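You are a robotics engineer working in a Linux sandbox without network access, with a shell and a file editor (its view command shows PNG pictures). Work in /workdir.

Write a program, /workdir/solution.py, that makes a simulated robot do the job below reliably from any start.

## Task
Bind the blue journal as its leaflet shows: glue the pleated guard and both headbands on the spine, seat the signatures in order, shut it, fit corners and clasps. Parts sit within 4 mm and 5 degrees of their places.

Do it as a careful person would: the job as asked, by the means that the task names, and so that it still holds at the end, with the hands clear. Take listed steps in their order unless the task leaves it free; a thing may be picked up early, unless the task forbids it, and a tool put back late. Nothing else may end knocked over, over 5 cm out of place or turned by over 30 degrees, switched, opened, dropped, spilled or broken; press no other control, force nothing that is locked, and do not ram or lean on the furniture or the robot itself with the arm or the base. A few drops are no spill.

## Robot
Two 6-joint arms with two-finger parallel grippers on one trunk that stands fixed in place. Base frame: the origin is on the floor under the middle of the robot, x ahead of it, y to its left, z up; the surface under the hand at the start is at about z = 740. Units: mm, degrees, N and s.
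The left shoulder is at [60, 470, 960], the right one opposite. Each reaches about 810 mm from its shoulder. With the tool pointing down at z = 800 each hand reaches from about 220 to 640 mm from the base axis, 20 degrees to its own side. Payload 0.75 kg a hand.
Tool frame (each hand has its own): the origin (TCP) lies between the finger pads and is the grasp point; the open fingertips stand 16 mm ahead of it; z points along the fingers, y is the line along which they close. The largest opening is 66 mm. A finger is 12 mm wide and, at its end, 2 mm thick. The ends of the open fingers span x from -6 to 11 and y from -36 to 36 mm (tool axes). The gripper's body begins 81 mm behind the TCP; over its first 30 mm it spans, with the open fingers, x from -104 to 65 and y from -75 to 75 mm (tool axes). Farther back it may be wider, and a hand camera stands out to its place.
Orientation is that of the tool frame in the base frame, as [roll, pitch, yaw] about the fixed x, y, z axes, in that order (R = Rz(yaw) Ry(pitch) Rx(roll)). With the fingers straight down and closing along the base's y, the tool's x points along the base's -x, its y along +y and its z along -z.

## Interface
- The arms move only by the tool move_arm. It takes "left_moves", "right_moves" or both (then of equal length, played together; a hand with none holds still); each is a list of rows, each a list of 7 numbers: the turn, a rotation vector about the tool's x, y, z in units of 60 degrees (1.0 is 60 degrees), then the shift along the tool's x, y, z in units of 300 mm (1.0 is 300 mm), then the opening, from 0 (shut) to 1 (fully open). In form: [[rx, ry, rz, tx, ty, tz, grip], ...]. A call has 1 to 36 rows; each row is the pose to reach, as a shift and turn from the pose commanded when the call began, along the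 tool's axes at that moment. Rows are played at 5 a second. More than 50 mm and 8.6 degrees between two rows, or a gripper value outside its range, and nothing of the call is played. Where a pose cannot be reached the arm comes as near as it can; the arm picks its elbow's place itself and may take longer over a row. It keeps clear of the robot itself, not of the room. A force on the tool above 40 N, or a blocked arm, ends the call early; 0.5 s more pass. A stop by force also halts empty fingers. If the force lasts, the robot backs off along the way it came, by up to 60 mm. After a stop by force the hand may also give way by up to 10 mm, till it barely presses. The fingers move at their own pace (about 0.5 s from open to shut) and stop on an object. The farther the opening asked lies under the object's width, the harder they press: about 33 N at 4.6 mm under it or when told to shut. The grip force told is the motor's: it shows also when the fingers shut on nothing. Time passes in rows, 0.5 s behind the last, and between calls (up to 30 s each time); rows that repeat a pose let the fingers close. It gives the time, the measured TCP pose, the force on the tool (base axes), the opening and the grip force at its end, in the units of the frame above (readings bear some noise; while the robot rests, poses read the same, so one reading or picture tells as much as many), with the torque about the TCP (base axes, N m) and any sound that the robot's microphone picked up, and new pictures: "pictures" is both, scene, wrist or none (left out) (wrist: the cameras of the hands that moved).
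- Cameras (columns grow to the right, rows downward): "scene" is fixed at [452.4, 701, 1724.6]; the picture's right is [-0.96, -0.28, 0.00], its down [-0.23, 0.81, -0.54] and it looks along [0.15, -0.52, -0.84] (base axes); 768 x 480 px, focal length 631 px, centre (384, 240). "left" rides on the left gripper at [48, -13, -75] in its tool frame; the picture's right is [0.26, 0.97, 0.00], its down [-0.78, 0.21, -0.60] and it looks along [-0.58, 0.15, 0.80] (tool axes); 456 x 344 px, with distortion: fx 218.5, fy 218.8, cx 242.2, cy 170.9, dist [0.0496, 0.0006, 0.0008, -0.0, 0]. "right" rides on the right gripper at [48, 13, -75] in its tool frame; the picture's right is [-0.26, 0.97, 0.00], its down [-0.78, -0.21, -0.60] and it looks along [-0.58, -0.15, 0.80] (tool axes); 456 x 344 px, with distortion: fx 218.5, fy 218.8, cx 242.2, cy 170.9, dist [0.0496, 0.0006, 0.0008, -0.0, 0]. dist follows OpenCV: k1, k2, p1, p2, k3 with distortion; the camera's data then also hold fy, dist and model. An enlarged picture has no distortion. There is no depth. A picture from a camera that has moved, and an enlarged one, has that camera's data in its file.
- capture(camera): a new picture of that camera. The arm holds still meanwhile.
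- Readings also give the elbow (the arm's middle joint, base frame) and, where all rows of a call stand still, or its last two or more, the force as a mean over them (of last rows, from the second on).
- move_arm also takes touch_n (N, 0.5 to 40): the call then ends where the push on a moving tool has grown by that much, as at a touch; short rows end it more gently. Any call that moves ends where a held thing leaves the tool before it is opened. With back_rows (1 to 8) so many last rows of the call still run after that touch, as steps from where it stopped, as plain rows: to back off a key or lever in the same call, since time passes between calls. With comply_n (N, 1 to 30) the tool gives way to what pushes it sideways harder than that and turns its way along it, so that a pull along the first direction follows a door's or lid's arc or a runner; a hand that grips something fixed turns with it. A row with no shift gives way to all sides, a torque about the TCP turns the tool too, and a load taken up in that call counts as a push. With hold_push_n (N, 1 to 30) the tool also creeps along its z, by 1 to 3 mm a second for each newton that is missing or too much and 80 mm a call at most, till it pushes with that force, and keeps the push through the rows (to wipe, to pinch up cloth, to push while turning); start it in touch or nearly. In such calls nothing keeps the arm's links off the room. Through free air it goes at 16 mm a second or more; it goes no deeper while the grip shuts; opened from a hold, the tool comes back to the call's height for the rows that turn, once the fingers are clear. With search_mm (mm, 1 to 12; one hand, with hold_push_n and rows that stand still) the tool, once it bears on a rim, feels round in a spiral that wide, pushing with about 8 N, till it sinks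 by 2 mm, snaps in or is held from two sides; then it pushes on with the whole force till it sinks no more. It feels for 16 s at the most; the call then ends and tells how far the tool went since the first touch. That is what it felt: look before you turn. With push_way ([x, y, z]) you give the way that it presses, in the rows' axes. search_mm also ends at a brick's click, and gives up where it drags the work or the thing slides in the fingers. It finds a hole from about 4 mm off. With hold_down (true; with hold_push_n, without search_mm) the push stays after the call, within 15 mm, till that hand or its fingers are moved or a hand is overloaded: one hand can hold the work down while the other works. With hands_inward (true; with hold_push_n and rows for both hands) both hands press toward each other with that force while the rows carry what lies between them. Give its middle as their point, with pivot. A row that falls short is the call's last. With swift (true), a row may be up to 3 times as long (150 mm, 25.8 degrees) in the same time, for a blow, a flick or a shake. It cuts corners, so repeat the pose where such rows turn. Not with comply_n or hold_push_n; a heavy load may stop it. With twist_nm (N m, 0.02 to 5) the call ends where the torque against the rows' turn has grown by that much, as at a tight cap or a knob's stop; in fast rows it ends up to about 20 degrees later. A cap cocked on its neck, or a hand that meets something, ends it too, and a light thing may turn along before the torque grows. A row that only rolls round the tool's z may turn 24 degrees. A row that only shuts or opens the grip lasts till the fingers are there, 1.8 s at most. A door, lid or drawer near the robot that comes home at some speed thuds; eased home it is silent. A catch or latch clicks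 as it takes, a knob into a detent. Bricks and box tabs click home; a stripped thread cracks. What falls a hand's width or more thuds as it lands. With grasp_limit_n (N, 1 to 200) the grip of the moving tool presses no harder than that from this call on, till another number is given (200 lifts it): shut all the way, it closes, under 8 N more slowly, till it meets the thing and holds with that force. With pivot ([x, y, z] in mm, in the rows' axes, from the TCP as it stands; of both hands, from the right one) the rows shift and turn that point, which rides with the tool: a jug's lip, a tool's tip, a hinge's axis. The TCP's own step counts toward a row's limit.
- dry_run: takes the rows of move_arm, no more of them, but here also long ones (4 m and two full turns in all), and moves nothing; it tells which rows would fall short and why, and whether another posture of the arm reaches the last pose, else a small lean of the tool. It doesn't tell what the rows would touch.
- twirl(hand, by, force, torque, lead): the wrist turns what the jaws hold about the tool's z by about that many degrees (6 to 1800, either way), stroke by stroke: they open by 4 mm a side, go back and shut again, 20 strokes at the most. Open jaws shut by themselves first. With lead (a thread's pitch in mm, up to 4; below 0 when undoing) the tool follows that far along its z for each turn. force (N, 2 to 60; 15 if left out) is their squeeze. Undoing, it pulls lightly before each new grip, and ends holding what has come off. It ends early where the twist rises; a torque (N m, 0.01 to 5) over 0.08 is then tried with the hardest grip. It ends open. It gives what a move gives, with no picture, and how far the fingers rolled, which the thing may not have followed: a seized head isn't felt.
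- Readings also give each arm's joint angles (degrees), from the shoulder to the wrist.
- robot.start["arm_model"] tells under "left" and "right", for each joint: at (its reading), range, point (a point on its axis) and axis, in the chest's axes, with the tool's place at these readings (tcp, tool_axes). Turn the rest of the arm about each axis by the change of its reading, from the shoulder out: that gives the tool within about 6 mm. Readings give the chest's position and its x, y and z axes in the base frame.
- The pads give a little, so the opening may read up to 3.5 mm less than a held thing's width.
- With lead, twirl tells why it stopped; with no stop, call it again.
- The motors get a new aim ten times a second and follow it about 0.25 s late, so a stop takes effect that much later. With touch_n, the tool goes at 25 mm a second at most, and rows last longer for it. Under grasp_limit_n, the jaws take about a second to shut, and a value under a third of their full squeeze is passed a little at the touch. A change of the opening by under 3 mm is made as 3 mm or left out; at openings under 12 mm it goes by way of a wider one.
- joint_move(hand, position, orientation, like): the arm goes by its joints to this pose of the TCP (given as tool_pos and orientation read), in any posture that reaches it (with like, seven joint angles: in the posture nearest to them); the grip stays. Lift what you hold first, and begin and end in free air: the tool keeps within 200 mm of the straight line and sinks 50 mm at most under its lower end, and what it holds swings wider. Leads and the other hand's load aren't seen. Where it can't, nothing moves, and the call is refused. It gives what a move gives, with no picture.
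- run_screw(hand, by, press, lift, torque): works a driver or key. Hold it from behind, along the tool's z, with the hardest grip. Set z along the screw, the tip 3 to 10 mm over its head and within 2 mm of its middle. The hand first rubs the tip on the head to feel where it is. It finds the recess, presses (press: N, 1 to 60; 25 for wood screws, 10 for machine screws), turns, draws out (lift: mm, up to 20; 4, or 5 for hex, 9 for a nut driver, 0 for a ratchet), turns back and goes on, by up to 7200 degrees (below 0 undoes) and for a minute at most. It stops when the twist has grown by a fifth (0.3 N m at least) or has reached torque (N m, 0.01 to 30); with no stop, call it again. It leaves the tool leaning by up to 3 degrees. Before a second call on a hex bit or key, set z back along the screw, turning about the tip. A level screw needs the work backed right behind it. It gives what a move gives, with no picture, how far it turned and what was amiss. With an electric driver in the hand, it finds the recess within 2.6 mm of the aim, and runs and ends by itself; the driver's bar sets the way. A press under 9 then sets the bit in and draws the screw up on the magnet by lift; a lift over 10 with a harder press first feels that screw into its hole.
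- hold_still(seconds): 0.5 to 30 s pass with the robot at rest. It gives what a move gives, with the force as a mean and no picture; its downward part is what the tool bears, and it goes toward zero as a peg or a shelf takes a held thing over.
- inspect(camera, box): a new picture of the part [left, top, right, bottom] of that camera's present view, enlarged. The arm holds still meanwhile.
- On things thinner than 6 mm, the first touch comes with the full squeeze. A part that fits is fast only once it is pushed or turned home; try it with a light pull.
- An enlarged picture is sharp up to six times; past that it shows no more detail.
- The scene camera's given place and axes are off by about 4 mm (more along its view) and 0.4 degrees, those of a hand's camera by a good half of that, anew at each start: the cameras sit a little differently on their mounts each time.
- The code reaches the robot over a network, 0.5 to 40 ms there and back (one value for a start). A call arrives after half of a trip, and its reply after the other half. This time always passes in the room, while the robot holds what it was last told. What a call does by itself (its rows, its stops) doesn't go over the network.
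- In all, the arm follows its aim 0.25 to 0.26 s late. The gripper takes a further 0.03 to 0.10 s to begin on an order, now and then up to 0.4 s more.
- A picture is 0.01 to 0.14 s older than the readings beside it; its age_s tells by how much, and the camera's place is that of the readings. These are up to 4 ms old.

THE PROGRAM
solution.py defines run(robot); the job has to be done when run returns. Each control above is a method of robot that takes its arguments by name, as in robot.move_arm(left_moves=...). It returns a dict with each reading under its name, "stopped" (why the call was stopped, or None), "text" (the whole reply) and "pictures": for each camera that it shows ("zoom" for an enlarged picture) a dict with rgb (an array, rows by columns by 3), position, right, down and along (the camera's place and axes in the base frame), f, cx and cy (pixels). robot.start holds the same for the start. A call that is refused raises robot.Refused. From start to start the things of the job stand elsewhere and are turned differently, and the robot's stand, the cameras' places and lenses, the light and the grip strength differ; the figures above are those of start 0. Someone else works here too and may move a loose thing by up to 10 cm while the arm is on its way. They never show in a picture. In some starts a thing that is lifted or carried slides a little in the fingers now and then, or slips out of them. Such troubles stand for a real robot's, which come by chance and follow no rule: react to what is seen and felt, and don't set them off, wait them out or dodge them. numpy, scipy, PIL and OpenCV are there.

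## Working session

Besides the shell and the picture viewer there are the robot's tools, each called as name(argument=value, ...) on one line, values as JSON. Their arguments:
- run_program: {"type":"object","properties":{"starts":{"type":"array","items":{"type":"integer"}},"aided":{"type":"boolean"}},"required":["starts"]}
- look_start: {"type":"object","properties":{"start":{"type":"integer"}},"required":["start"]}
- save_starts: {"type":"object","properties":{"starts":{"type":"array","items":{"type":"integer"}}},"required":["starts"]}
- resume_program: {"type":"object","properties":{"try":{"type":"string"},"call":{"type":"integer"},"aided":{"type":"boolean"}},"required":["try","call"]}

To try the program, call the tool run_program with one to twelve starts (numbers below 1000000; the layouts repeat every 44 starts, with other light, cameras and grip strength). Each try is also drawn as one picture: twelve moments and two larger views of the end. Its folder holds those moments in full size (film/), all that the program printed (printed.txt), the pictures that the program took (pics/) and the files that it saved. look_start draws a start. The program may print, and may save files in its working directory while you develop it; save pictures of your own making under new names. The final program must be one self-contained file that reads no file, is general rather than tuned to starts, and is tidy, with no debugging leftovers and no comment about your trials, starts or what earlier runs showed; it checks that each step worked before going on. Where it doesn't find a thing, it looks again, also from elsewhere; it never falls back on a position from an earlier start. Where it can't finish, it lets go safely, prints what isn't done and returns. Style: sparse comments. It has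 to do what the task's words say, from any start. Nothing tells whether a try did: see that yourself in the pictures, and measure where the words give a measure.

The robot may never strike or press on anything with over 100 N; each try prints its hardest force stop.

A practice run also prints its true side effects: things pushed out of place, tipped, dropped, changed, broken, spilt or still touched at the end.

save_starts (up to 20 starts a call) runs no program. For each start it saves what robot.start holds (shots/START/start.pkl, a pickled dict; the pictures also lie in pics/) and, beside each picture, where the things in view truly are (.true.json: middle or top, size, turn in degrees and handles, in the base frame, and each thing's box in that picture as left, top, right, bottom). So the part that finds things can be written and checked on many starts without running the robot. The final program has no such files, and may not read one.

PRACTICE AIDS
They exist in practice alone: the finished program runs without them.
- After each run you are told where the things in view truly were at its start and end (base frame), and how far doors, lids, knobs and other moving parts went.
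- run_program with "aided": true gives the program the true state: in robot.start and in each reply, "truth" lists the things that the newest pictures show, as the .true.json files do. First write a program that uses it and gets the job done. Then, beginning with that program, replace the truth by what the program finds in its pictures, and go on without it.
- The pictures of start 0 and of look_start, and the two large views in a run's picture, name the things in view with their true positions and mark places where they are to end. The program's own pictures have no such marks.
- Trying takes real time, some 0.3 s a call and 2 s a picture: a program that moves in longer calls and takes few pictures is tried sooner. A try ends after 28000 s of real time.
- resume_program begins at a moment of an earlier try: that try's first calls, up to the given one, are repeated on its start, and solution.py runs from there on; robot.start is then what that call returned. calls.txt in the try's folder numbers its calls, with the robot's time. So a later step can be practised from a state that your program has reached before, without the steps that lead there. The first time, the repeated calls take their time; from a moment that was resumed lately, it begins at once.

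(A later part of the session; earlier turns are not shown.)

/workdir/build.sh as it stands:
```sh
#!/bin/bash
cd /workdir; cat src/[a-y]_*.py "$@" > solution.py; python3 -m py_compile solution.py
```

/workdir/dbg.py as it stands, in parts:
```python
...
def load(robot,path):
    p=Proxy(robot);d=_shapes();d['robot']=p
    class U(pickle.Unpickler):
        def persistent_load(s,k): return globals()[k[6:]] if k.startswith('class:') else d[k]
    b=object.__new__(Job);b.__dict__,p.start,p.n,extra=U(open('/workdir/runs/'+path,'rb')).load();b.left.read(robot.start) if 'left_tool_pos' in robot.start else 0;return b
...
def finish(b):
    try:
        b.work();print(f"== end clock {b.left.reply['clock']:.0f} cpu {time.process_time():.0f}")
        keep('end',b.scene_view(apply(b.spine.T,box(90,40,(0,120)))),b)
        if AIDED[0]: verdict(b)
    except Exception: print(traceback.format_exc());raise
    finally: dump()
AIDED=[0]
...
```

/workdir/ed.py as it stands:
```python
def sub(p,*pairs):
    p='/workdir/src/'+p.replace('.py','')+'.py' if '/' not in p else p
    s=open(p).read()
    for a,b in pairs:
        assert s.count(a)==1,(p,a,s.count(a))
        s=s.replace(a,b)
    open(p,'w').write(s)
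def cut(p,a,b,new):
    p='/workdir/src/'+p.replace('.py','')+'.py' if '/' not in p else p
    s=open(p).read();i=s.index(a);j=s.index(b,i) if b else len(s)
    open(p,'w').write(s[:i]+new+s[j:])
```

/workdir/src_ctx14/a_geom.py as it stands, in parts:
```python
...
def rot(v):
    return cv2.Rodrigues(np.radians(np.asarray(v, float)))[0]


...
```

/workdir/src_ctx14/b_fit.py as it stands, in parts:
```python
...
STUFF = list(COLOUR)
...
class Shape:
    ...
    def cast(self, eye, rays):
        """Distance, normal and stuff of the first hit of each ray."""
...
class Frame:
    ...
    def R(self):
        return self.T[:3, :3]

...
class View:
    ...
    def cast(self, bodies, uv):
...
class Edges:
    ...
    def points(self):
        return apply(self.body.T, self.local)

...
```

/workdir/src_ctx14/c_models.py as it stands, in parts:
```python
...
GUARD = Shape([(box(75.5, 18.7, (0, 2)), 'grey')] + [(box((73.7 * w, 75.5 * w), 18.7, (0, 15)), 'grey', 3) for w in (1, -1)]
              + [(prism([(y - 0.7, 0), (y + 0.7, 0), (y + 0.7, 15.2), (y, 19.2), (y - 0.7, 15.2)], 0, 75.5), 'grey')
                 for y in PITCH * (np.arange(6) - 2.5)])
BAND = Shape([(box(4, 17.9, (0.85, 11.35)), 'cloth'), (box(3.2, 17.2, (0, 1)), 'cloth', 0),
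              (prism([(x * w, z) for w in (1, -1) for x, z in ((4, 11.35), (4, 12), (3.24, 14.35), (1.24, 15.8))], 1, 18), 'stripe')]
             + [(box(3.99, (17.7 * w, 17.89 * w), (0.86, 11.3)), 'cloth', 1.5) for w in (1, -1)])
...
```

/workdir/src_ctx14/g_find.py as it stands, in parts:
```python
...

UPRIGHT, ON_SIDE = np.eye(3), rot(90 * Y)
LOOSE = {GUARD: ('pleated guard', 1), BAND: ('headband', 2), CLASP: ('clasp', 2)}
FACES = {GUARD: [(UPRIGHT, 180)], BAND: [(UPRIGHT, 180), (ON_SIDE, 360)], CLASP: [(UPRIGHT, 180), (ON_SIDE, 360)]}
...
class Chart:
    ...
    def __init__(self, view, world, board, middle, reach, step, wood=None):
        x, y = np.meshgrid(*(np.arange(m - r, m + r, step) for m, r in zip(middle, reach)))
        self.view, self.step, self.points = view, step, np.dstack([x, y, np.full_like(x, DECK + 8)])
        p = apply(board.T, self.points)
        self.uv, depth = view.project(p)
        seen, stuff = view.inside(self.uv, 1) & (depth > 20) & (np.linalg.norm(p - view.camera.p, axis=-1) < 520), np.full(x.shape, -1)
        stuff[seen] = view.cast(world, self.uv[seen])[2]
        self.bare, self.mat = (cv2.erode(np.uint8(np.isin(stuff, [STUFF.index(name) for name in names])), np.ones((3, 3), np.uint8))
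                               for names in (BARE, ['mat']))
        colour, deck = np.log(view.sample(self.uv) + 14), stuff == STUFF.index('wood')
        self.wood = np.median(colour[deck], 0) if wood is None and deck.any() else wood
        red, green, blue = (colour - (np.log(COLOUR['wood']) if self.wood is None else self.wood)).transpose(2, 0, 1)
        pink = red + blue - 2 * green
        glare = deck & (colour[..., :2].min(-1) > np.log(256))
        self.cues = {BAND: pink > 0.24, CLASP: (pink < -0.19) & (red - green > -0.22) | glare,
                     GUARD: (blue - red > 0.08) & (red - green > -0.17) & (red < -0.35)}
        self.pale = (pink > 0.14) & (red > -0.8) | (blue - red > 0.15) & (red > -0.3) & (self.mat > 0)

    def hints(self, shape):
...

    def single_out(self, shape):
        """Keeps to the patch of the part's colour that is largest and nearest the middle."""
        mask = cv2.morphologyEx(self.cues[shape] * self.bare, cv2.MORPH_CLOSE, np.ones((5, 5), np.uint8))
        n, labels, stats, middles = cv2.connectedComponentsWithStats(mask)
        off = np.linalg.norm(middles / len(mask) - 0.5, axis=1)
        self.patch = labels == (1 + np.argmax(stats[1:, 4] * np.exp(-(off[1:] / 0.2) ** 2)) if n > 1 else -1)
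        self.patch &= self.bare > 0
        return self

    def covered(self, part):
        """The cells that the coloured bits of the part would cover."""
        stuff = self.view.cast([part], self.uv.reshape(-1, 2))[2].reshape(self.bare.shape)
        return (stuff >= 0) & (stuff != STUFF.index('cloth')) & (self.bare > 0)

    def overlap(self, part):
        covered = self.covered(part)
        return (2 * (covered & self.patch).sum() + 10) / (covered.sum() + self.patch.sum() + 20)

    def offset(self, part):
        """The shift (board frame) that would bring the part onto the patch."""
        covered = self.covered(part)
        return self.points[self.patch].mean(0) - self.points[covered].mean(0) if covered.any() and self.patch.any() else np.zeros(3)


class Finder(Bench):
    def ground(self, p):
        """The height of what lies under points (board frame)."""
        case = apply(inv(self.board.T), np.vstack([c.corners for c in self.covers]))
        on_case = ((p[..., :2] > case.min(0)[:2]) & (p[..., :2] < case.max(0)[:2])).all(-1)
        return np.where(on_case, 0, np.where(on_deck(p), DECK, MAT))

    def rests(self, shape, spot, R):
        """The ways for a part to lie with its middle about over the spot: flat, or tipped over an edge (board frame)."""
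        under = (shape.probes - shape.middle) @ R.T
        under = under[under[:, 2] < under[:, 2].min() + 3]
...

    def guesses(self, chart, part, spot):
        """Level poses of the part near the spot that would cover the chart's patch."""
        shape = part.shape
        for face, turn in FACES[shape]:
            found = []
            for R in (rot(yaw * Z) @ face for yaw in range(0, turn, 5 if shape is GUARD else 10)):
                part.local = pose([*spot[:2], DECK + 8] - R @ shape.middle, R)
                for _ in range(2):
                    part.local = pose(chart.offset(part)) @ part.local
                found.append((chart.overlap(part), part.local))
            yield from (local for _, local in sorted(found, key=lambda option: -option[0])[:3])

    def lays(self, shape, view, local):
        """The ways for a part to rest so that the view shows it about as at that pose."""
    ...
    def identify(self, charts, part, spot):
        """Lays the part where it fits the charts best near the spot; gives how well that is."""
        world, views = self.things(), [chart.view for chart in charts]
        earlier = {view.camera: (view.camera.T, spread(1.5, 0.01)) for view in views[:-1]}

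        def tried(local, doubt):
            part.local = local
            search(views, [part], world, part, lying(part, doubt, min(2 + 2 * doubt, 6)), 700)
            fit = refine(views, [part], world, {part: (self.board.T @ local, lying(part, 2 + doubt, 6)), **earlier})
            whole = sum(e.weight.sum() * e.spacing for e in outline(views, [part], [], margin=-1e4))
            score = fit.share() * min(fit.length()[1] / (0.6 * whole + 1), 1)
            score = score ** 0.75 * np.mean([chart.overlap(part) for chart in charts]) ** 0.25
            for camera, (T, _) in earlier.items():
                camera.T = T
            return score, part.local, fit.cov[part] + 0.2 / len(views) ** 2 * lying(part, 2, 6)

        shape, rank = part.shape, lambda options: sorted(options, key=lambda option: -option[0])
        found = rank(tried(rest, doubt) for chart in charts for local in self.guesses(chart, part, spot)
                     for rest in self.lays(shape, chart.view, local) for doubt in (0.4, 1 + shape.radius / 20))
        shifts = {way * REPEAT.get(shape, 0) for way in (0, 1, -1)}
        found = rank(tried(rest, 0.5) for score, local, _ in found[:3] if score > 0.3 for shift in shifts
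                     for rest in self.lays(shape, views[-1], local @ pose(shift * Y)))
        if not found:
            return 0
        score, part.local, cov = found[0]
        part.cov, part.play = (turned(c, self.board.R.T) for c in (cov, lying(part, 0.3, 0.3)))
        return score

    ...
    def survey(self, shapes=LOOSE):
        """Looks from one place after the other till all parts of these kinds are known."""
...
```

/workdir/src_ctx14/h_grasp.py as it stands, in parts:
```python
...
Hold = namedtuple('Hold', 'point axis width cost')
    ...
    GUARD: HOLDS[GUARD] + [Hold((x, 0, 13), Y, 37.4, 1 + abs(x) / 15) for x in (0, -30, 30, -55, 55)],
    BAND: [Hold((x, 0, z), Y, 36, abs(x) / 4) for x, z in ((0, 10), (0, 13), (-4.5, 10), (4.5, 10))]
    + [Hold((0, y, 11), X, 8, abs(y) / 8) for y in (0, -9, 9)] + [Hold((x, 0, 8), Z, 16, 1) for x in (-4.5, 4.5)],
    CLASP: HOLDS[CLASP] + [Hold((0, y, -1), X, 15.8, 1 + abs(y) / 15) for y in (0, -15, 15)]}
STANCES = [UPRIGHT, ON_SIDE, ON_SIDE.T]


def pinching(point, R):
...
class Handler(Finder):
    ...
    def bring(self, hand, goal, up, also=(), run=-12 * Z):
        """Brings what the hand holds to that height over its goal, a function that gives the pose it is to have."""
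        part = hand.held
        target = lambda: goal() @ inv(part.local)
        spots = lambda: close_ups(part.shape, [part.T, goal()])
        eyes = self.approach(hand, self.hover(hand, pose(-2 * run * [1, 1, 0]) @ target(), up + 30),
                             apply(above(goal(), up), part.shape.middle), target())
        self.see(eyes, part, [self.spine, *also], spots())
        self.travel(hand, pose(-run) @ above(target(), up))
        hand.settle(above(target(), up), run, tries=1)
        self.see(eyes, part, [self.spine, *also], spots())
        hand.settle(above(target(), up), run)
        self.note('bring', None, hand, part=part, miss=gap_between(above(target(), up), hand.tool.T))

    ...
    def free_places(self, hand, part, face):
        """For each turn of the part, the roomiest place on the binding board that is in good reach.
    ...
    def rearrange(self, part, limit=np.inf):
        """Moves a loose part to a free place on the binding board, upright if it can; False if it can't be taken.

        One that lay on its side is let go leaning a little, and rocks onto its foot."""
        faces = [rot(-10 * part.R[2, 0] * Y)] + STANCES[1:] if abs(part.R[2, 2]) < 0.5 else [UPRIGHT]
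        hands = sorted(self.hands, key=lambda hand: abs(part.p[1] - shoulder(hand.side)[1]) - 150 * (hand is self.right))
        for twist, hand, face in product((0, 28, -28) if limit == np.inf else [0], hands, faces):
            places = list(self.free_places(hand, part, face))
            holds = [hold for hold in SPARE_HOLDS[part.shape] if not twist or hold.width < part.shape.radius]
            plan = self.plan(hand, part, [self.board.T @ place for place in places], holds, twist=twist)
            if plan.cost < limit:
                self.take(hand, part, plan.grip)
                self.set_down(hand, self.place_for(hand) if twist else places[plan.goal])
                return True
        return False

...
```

```bash
cd /workdir && cat > e18.py <<'E'
from ed import *
sub('g_find',
("""UPRIGHT, ON_SIDE = np.eye(3), rot(90 * Y)
""","""UPRIGHT, ON_SIDE, UPTURNED = np.eye(3), rot(90 * Y), rot(180 * Y)
"""),
("""        self.pale = (pink > 0.14) & (red > -0.8) | (blue - red > 0.15) & (red > -0.3) & (self.mat > 0)
""","""        self.cloth = (blue - red > 0.15) & (red > -0.3)
        self.pale = (pink > 0.14) & (red > -0.8) | self.cloth & (self.mat > 0)
"""))
cut('g_find','    def single_out(self, shape):','\n\nclass Finder',
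'''    def single_out(self, shape):
        """Keeps to the patch of the part's colour that is largest and nearest the middle; an upturned headband shows its cloth."""
        self.patches = []
        for cue in self.cues[shape], self.cloth:
            mask = cv2.morphologyEx(cue * self.bare, cv2.MORPH_CLOSE, np.ones((5, 5), np.uint8))
            n, labels, stats, middles = cv2.connectedComponentsWithStats(mask)
            off = np.linalg.norm(middles / len(mask) - 0.5, axis=1)
            best = 1 + np.argmax(stats[1:, 4] * np.exp(-(off[1:] / 0.2) ** 2)) if n > 1 else -1
            self.patches.append((labels == best) & (self.bare > 0))
        return self

    def cells(self, part):
        """The cells that the telling bits of the part would cover, and the patch of their colour."""
        stuff, upturned = self.view.cast([part], self.uv.reshape(-1, 2))[2].reshape(self.bare.shape), bool(part.R[2, 2] < -0.7)
        return (stuff >= 0) & ((stuff == STUFF.index('cloth')) == upturned) & (self.bare > 0), self.patches[upturned]

    def overlap(self, part):
        covered, patch = self.cells(part)
        return (2 * (covered & patch).sum() + 10) / (covered.sum() + patch.sum() + 20)

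    def offset(self, part):
        """The shift (board frame) that would bring the part onto the patch."""
        covered, patch = self.cells(part)
        return self.points[patch].mean(0) - self.points[covered].mean(0) if covered.any() and patch.any() else np.zeros(3)
''')
sub('g_find',
("    def guesses(self, chart, part, spot):","    def guesses(self, chart, part, spot, faces):"),
("        for face, turn in FACES[shape]:","        for face, turn in faces:"),
("""        found = rank(tried(rest, doubt) for chart in charts for local in self.guesses(chart, part, spot)
                     for rest in self.lays(shape, chart.view, local) for doubt in (0.4, 1 + shape.radius / 20))
""","""        lying_on = lambda faces: [tried(rest, doubt) for chart in charts for local in self.guesses(chart, part, spot, faces)
                                  for rest in self.lays(shape, chart.view, local) for doubt in (0.4, 1 + shape.radius / 20)]
        found = rank(lying_on(FACES[shape]))
        if shape is BAND and not any(score > 0.5 for score, _, _ in found):
            found = rank(found + lying_on([(UPTURNED, 180)]))
"""))
sub('h_grasp',
("for x, z in ((0, 10), (0, 13), (-4.5, 10), (4.5, 10))]","for x, z in ((0, 10), (0, 13), *product((-4.5, 4.5), (10, 5)))]"),
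("""        part = hand.held
        self.survey()
        return min([place for face in STANCES for place""","""        part = hand.held
        faces = [UPRIGHT] if part.shape is GUARD else STANCES
        self.survey()
        return min([place for face in faces for place"""),
("if abs(part.R[2, 2]) < 0.5 else [UPRIGHT]","if part.R[2, 2] < 0.5 else [UPRIGHT]"))
E
python3 e18.py && cat > x.py <<'E'
def run(robot):
    AIDED[0]='truth' in robot.start
    b=load(robot,'065_start165/ck_2_168.pkl');b.trunk=b.obstacles[0]
    for p in b.parts: p.balked=0
    FIRST[0],LAST[0]=2,2
    finish(b)
E
./build.sh dbg.py x.py; echo built
```

```text
built
```

resume_program(try="065_start165", call=168, aided=true)

```text
start 165: the program ran to its end; ended at 1312 s after 728 calls; force stops 0; side effects: none; picture: runs/067_start165/film.png
truly, at the start (base frame, mm): pleated guard middle [310.0, 111.0, 757.0], turned -15.0 degrees; striped headband middle [581.0, -146.0, 754.0], turned 44.0 degrees; red tabbed signature middle [442.0, 439.0, 800.0], turned -90.0 degrees; yellow tabbed signature middle [442.0, 363.0, 800.0], turned -90.0 degrees; green tabbed signature middle [442.0, 515.0, 800.0], turned -90.0 degrees; blue tabbed signature middle [442.0, 401.0, 800.0], turned -90.0 degrees; purple tabbed signature middle [442.0, 477.0, 800.0], turned -90.0 degrees; brass corner middle [391.0, -120.0, 776.0], turned -90.0 degrees; brass corner middle [323.0, -120.0, 776.0], turned 90.0 degrees; brass corner middle [391.0, -180.0, 776.0], turned -90.0 degrees; brass corner middle [323.0, -180.0, 776.0], turned 90.0 degrees; brass clasp middle [357.0, -35.0, 760.0], turned -86.0 degrees; brass clasp middle [307.0, -35.0, 760.0], turned -95.0 degrees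; case back board middle [452.0, 86.0, 772.0], turned to -0.0 degrees (shut 90.0, open 0.0); nozzle glue bottle middle [517.0, -170.0, 813.0], turned -90.0 degrees; blue journal case middle [452.0, 165.0, 772.0], turned -90.0 degrees
truly, at the end (base frame, mm): pleated guard middle [441.0, -64.0, 757.0], turned 32.0 degrees; striped headband middle [560.0, -63.0, 756.0], turned -89.0 degrees; striped headband middle [600.0, -159.0, 748.0], turned 52.0 degrees; red tabbed signature middle [444.0, 430.0, 800.0], turned -89.0 degrees; yellow tabbed signature middle [446.0, 355.0, 800.0], turned -89.0 degrees; green tabbed signature middle [443.0, 506.0, 800.0], turned -89.0 degrees; blue tabbed signature middle [445.0, 393.0, 800.0], turned -89.0 degrees; purple tabbed signature middle [444.0, 468.0, 800.0], turned -89.0 degrees; brass corner middle [402.0, -127.0, 776.0], turned -89.0 degrees; brass corner middle [403.0, -187.0, 776.0], turned -88.0 degrees; brass corner middle [333.0, -187.0, 776.0], turned 91.0 degrees; brass clasp middle [366.0, -42.0, 760.0], turned -85.0 degrees; brass clasp middle [316.0, -43.0, 760.0], turned -94.0 degrees; case front board middle [457.0, 238.0, 772.0], turned to -0.0 degrees (shut 90.0, open 0.0); blue journal case middle [458.0, 159.0, 772.0], turned -89.0 degrees; nozzle glue bottle middle [528.0, -175.0, 813.0], turned -89.0 degrees
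truly, parts that move: case back board turns from 90 (shut) to 0 (open) degrees: -0 at the start, -0 to -0 on the way, -0 at the end; case front board turns from 90 (shut) to 0 (open) degrees: -0 at the start, -0 to -0 on the way, -0 at the end
Not done: laying out guard and headbands
```

```bash
cd /workdir && grep -vE '^  (look|find)' runs/067_start165/log.txt | cut -c1-170 | sed -E 's/-0\.0/0/g' | head -90
```

```text
== 2 laying out guard and headbands call 168 clock 230 cpu 1
  lead 1 0.64 [14.2 -327.8] headband [11.7 -327.3 -18.1] y131 T0
  lead 2 0.69 [146.3 -319.7] headband [143.0 -325.2 -26.1] y52 T180
  lead 4 0.75 [-143.9 -200.7] clasp [-145.3 -200.1 -14.2] y85 T0
  lead 5 0.73 [-93.3 -197.8] clasp [-95.6 -200.3 -14.2] y94 T0
  down 21:-0.8,-0.2,0.3 18:-1.2,0.1,-0.5 15:-1.6,0.5,-1.1 12:-0.3,-0.8,-0.6 10:0.2,-1.5,1.2 7:-0.3,-0.9,0.4 4:0.0,-1.5,3.1 1:0.6,-2.2,6.1 -2:0.7,-2.5,8.9
  lower miss=[0.7 -2.5 6.9 -0.7 -0.3 0.0] what=guard est=[442.9 -46.8 764.5][-0.7 -0.3] true=[434.0 -57.0 762.0]y31T3
  at set_down:1679 < put_away:1929 < station:1875 < lay_out:1910
Trouble: the pleated guard cannot be set down there
== 2 laying out guard and headbands call 208 clock 274 cpu 8
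  lead 10 0.64 [13.8 -327.5] headband [11.6 -327.3 -18.1] y131 T0
  lead 11 0.69 [146.3 -319.7] headband [143.0 -325.0 -26.1] y51 T180
  lead 13 0.75 [-144.3 -201.3] clasp [-145.2 -199.8 -14.2] y85 T0
  lead 14 0.73 [-92.8 -202.8] clasp [-95.2 -199.8 -14.2] y94 T0
  down 21:0.5,-0.4,0.7 18:0,0.8,-0.6 15:-0.8,1.8,-2.7 12:-1.7,0.8,-1.6 10:-2.4,0.3,-2.0 7:-1.0,-0.8,0.6 4:-0.4,-1.7,3.3 1:-0.1,-2.4,6.3 -2:0.5,-3.5,9.2
  lower miss=[0.5 -3.5 7.2 -0.7 -0.6 0.0] what=guard est=[442.6 -47.9 764.9][-0.8 -0.6] true=[434.0 -59.0 762.0]y31T3
  opened [4.5 1.9 0.4 -0.2 -0.1 0.5]
  loc 22 left 0.59 401 [-5.5 -0.1 -0.3 0 -0.1 0.7]
  loc 23 left 0.5 263 [-1.4 0.0 -1.5 -0.2 0 0.4]
  at drag:1749 < _dragging:2383 < station:1877 < lay_out:1910
Trouble: there is no hold on the binding board
  opened [0.1 0 0.1 0.0 0.0 0.4]
  opened [0.1 0.0 0 0 0.0 0]
== 2 laying out guard and headbands call 295 clock 376 cpu 20
  loc 26 right 0.6 2302 [3.0 0.0 0.6 0.3 -0.1 0]
  loc 29 left 0.62 378 [-2.4 0.2 0.7 0.0 -0.2 0.6]
  loc 30 left 0.5 250 [-1.9 0.0 -0.6 -0.1 0 0.3]
  at drag:1749 < _dragging:2383 < station:1877 < lay_out:1910
Trouble: there is no hold on the binding board
  opened [-0.2 -2.1 0.0 0 0.1 -0.2]
  opened [0.1 0.0 0.0 0 0 0.1]
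== 2 laying out guard and headbands call 341 clock 430 cpu 24
  loc 37 left 0.55 284 [-1.2 0.1 -0.5 -0.1 0 0.2]
  drag miss=[-0.8 -0.1 0.0 0.0 0.0 0.1] p=[364.2 -0.1 774.0]
  opened [0.4 -0.2 0.1 -0.2 -0.2 0]
  opened [0.1 0 0 0 0 0.1]
  lead 40 0.36 [217.0 -290.0] headband [191.3 -295.4 -26.1] y1 T180
  lead 44 0.86 [243.0 -141.7] headband [244.0 -141.1 -26.1] y51 T180
  plan what=pleated guard n=346.00 cost=2.09 awk=1.88 slants=[0.0 0.0] at=[0.0 0.0 9.0] open=57.40
  plan what=headband n=533.00 cost=20.47 awk=6.64 slants=[40.0 40.0] at=[4.0 0.0 15.0] open=56.00
  plan what=headband n=0.00
  plan what=headband n=3386.00 cost=2.56 awk=2.52 slants=[5.0 5.0] at=[0.0 0.0 11.0] open=28.00
  loc 45 right 0.61 3485 [-0.3 0.6 -0.2 -0.2 -0.1 0.4]
  take end=[-0.2 0.0 0.8 0.0 0.2 -0.2] gap=6.90 what=headband est=[377.3 -327.2 755.9][0 0.0] true=[370.0 -344.0 756.0]y-50T0
  loc 49 right 0.61 474 [0.6 3.4 -3.2 0.0 -0.1 0.3]
  down 8:0.1,-0.2,0 5:0.1,-0.4,-0.3 3:-0.2,-0.6,-0.4 0:-0.9,-1.2,-1.0 -2:-1.0,-1.7,-0.2
  lower miss=[-1.0 -1.7 -2.1 -0.3 0.2 0.0] what=headband est=[463.7 -221.6 753.8][-0.3 0.2] true=[457.0 -242.0 756.0]y-90T0
  opened [-0.1 -0.1 0.2 0 0.1 0.1]
  plan what=headband n=638.00 cost=7.12 awk=2.81 slants=[15.0 15.0] at=[4.0 0.0 13.0] open=56.00
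  plan what=headband n=0.00
  plan what=headband n=1156.00 cost=4.03 awk=1.51 slants=[5.0 5.0] at=[4.0 0.0 10.0] open=56.00
  plan what=headband n=0.00
  plan what=headband n=0.00
  plan what=headband n=0.00
  plan what=headband n=0.00
  plan what=headband n=0.00
  plan what=headband n=0.00
  plan what=headband n=0.00
  plan what=headband n=0.00 twist=28.00
  plan what=headband n=0.00 twist=28.00
  plan what=headband n=0.00 twist=28.00
  plan what=headband n=0.00 twist=28.00
  plan what=headband n=0.00 twist=28.00
  plan what=headband n=0.00 twist=28.00
  plan what=headband n=0.00 twist=-28.00
  plan what=headband n=0.00 twist=-28.00
  plan what=headband n=0.00 twist=-28.00
  plan what=headband n=0.00 twist=-28.00
  plan what=headband n=0.00 twist=-28.00
  plan what=headband n=0.00 twist=-28.00
  plan what=headband n=1156.00 cost=4.03 awk=1.51 slants=[5.0 5.0] at=[4.0 0.0 10.0] open=56.00
  plan what=headband n=0.00
  plan what=headband n=0.00
  plan what=headband n=0.00
  plan what=headband n=0.00
  plan what=headband n=0.00
  plan what=headband n=0.00
  plan what=headband n=0.00
  plan what=headband n=0.00 twist=28.00
  plan what=headband n=0.00 twist=28.00
  plan what=headband n=0.00 twist=28.00
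  plan what=headband n=0.00 twist=28.00
  plan what=headband n=0.00 twist=28.00
  plan what=headband n=0.00 twist=28.00
  plan what=headband n=0.00 twist=-28.00
  plan what=headband n=0.00 twist=-28.00
  plan what=headband n=0.00 twist=-28.00
  plan what=headband n=0.00 twist=-28.00
  plan what=headband n=0.00 twist=-28.00
  plan what=headband n=0.00 twist=-28.00
```

```bash
cd /workdir && cat > e19.py <<'E'
from ed import *
sub('h_grasp',
("""STANCES = [UPRIGHT, ON_SIDE, ON_SIDE.T]

""",'''

def stances(part):
    """The ways to lay a loose part down, upright first."""
    return [UPRIGHT] + [ON_SIDE, ON_SIDE.T] * (part.shape is not GUARD) + [UPTURNED] * bool(part.R[2, 2] < -0.5)

'''),
("""        faces = [UPRIGHT] if part.shape is GUARD else STANCES
""",""),
("for face in faces for place in self.free_places(hand, part, face)] or","for face in stances(part) for place in self.free_places(hand, part, face)] or"),
("+ STANCES[1:] if","+ stances(part)[1:] if"))
E
python3 e19.py && sed -n 14,30p src/h_grasp.py && ls runs/067_start165/*.pkl && cat > x.py <<'E'
def run(robot):
    AIDED[0]='truth' in robot.start
    b=load(robot,'067_start165/ck_2_341.pkl')
    FIRST[0],LAST[0]=2,5
    finish(b)
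E
./build.sh dbg.py x.py; echo built
```

```text
    **{SIGNATURES[colour]: [Hold((tab + x, 0, 100), Y, 4.8, abs(x) / 4) for x in (0, -3, 3)] for colour, tab in TAB.items()}}
# For moving a part out of an awkward place.
SPARE_HOLDS = {
    GUARD: HOLDS[GUARD] + [Hold((x, 0, 13), Y, 37.4, 1 + abs(x) / 15) for x in (0, -30, 30, -55, 55)],
    BAND: [Hold((x, 0, z), Y, 36, abs(x) / 4) for x, z in ((0, 10), (0, 13), *product((-4.5, 4.5), (10, 5)))]
    + [Hold((0, y, 11), X, 8, abs(y) / 8) for y in (0, -9, 9)] + [Hold((x, 0, 8), Z, 16, 1) for x in (-4.5, 4.5)],
    CLASP: HOLDS[CLASP] + [Hold((0, y, -1), X, 15.8, 1 + abs(y) / 15) for y in (0, -15, 15)]}


def stances(part):
    """The ways to lay a loose part down, upright first."""
    return [UPRIGHT] + [ON_SIDE, ON_SIDE.T] * (part.shape is not GUARD) + [UPTURNED] * bool(part.R[2, 2] < -0.5)


def pinching(point, R):
    return pose(np.asarray(point, float) - R @ PINCH, R)

runs/067_start165/ck_2_168.pkl
runs/067_start165/ck_2_208.pkl
runs/067_start165/ck_2_295.pkl
runs/067_start165/ck_2_341.pkl
runs/067_start165/ck_2_500.pkl
runs/067_start165/ck_2_635.pkl
runs/067_start165/ck_2_766.pkl
runs/067_start165/log.pkl
runs/067_start165/truth.pkl
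built
```

```bash
cd /workdir && python3 - <<'E'
from ed import *
sub('h_grasp',("    + [Hold((0, y, 11), X, 8, abs(y) / 8) for y in (0, -9, 9)] + [Hold((x, 0, 8), Z, 16, 1) for x in (-4.5, 4.5)],",
"    + [Hold((0, y, z), X, 8, abs(y) / 8) for y, z in ((0, 11), (-9, 11), (9, 11), (0, 5))]\n    + [Hold((x, 0, 8), Z, 16, 1) for x in (-4.5, 4.5)],"))
E
./build.sh dbg.py x.py; echo built
```

```text
built
```

resume_program(try="067_start165", call=341, aided=true)

```text
start 165: the program ran to its end; ended at 1197 s after 624 calls; force stops 0; side effects: none; picture: runs/068_start165/film.png
truly, at the start (base frame, mm): pleated guard middle [310.0, 111.0, 757.0], turned -15.0 degrees; striped headband middle [581.0, -146.0, 754.0], turned 44.0 degrees; red tabbed signature middle [442.0, 439.0, 800.0], turned -90.0 degrees; yellow tabbed signature middle [442.0, 363.0, 800.0], turned -90.0 degrees; green tabbed signature middle [442.0, 515.0, 800.0], turned -90.0 degrees; blue tabbed signature middle [442.0, 401.0, 800.0], turned -90.0 degrees; purple tabbed signature middle [442.0, 477.0, 800.0], turned -90.0 degrees; brass corner middle [391.0, -120.0, 776.0], turned -90.0 degrees; brass corner middle [323.0, -120.0, 776.0], turned 90.0 degrees; brass corner middle [391.0, -180.0, 776.0], turned -90.0 degrees; brass corner middle [323.0, -180.0, 776.0], turned 90.0 degrees; brass clasp middle [357.0, -35.0, 760.0], turned -86.0 degrees; brass clasp middle [307.0, -35.0, 760.0], turned -95.0 degrees; case back board middle [452.0, 86.0, 772.0], turned to -0.0 degrees (shut 90.0, open 0.0); nozzle glue bottle middle [517.0, -170.0, 813.0], turned -90.0 degrees; blue journal case middle [452.0, 165.0, 772.0], turned -90.0 degrees
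truly, at the end (base frame, mm): pleated guard middle [455.0, 164.0, 783.0], turned 91.0 degrees; striped headband middle [375.0, 165.0, 782.0], turned 90.0 degrees; striped headband middle [537.0, 165.0, 782.0], turned -89.0 degrees; red tabbed signature middle [442.0, 437.0, 800.0], turned -90.0 degrees; yellow tabbed signature middle [443.0, 361.0, 800.0], turned -90.0 degrees; green tabbed signature middle [442.0, 513.0, 800.0], turned -90.0 degrees; blue tabbed signature middle [443.0, 399.0, 800.0], turned -90.0 degrees; purple tabbed signature middle [442.0, 475.0, 800.0], turned -90.0 degrees; brass corner middle [397.0, -120.0, 776.0], turned -90.0 degrees; brass corner middle [328.0, -121.0, 776.0], turned 91.0 degrees; brass corner middle [397.0, -180.0, 776.0], turned -90.0 degrees; brass corner middle [328.0, -181.0, 776.0], turned 91.0 degrees; brass clasp middle [361.0, -35.0, 760.0], turned -85.0 degrees; brass clasp middle [311.0, -36.0, 760.0], turned -95.0 degrees; case front board middle [454.0, 244.0, 772.0], turned to -0.0 degrees (shut 90.0, open 0.0); nozzle glue bottle middle [523.0, -169.0, 813.0], turned -89.0 degrees
truly, parts that move: case back board turns from 90 (shut) to 0 (open) degrees: -0 at the start, -0.1 to -0 on the way, -0 at the end; case front board turns from 90 (shut) to 0 (open) degrees: -0 at the start, -0 to -0 on the way, -0 at the end
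The journal is bound.
```

```bash
cd /workdir && grep -E '^==|Trouble|lead|take|parts' runs/068_start165/log.txt | cut -c1-150 | head -30; echo > x.py; ./build.sh dbg.py; cat t70.py | head -50
```

```text
== 2 laying out guard and headbands call 341 clock 432 cpu 1
  lead 7 0.37 [212.5 -290.0] headband [237.0 -295.3 -26.1] y0 T180
  lead 11 0.87 [241.7 -142.1] headband [242.9 -141.3 -26.1] y51 T180
  take end=[1.1 0.9 1.0 0.1 -0.3 -0.0] gap=6.90 what=headband est=[378.3 -326.9 755.9][-0.0 0.0] true=[370.0 -345.0 756.0]y-50T0
  take end=[-0.6 -0.5 0.2 -0.2 0.2 -0.1] gap=6.90 what=headband est=[602.8 -136.4 747.9][175.4 39.3] true=[599.0 -159.0 748.0]y52T180
Trouble: something has been moved
== 2 laying out guard and headbands call 457 clock 598 cpu 25
  lead 28 0.73 [101.6 -220.4] headband [99.8 -222.8 -18.1] y90 T0
  take end=[-1.2 -0.5 -0.5 0.0 0.2 0.4] gap=35.00 what=headband est=[370.9 -105.0 781.9][-90.8 -155.4] true=[364.0 -114.0 782.0]y119T180
  take end=[0.7 0.1 1.1 -0.0 -0.2 -0.1] gap=35.00 what=headband est=[369.3 -105.3 777.9][46.1 77.3] true=[362.0 -115.0 778.0]y-121T90
== 3 the pleated guard call 545 clock 712 cpu 47
  take end=[0.5 0.8 1.8 0.1 -0.1 -0.2] gap=32.30 what=bottle est=[432.4 -343.8 812.5][-0.7 -0.7] true=[423.0 -353.0 814.0]y-90T2
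  lead 89 0.83 [-13.5 -227.1] pleated guard [-19.6 -223.6 -16.4] y31 T0
  take end=[0.0 0.7 0.3 0.1 0.1 0.1] gap=37.00 what=guard est=[348.9 -231.5 757.3][0.0 0.0] true=[340.0 -240.0 758.0]y30T0
== 4 a headband call 720 clock 902 cpu 66
  take end=[-0.2 0.9 1.0 0.2 0.1 -0.2] gap=32.30 what=bottle est=[432.3 -343.5 812.6][0.0 0.0] true=[423.0 -353.0 813.0]y-90T1
  take end=[-0.7 0.1 0.7 -0.2 0.1 -0.0] gap=35.00 what=headband est=[366.6 -102.7 781.7][0.1 0.1] true=[361.0 -112.0 782.0]y-121T0
== 5 a headband call 874 clock 1078 cpu 88
  take end=[0.2 0.8 -0.1 0.1 0.1 0.2] gap=35.00 what=headband est=[467.2 -232.1 755.7][0.0 0.0] true=[459.0 -242.0 756.0]y-91T0
== end clock 1197 cpu 96
import pickle,glob,sys,numpy as np
for d in sorted(sum((glob.glob(f'runs/{a}_start*') for a in sys.argv[1:]),[])):
    try: T=pickle.load(open(d+'/truth.pkl','rb'))
    except Exception: continue
    cov=[t for t in T if 'pivot' in t and 'case' in t['name']];g=[t for t in T if 'guard' in t['name']]
    if not cov: continue
    sg=lambda t:1 if 'front' in t['name'] else -1
    a=np.mean([np.arctan2(t['axis'][1]*sg(t),t['axis'][0]*sg(t)) for t in cov])
    K=np.array([t['centre'] for t in T if 'corner' in t['name']])
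    if len(K)==4 and K[:,2].min()>850: m=K.mean(0);far=K[:,0]>m[0];v=K[far].mean(0)-K[~far].mean(0);a=(a+np.arctan2(v[1],v[0]))/2
    R=np.array([[np.cos(a),np.sin(a),0],[-np.sin(a),np.cos(a),0],[0,0,1]])
    o=np.mean([np.array(t['pivot'])-23*sg(t)*R[1] for t in cov]+[np.array(t['centre'])+[0,0,2] for t in T if t['name']=='blue journal case'],0)
    rel=lambda t:R@(np.array(t['centre'])-o)
    f=lambda t,n=(0,0):('%.1f,%.1f'%tuple((rel(t)[:2]-n)*1)).replace('0.','.')+(f"T{t['tilt']}" if t['tilt'] else '')
    S={'red':14.4,'yel':7.2,'gre':0,'blu':-7.2,'pur':-14.4}
    print(d[5:],'G',*[f(t)+' z%.0f'%rel(t)[2] for t in g],'B(out)',*['%.1f,%.1f'%(abs(rel(t)[0])-79.7,rel(t)[1])+(f"T{t['tilt']}" if t['tilt'] else '') for t in T if 'headband' in t['name']],'cov',*[t['now'] for t in cov],
      '| S',*[f(t,(0,S[t['name'][:3]])) for t in T if 'signature' in t['name']],
      '| C',*[f(t,(32*np.sign(rel(t)[0]),0)) for t in T if 'clasp' in t['name']],'| K max %.1f n%d z%s'%(max(np.hypot(*(np.abs(rel(t)[:2])-[74.5,24.3])) for t in T if 'corner' in t['name']),len(K),sorted({round(rel(t)[2]) for t in T if 'corner' in t['name'] or 'clasp' in t['name']})))
```

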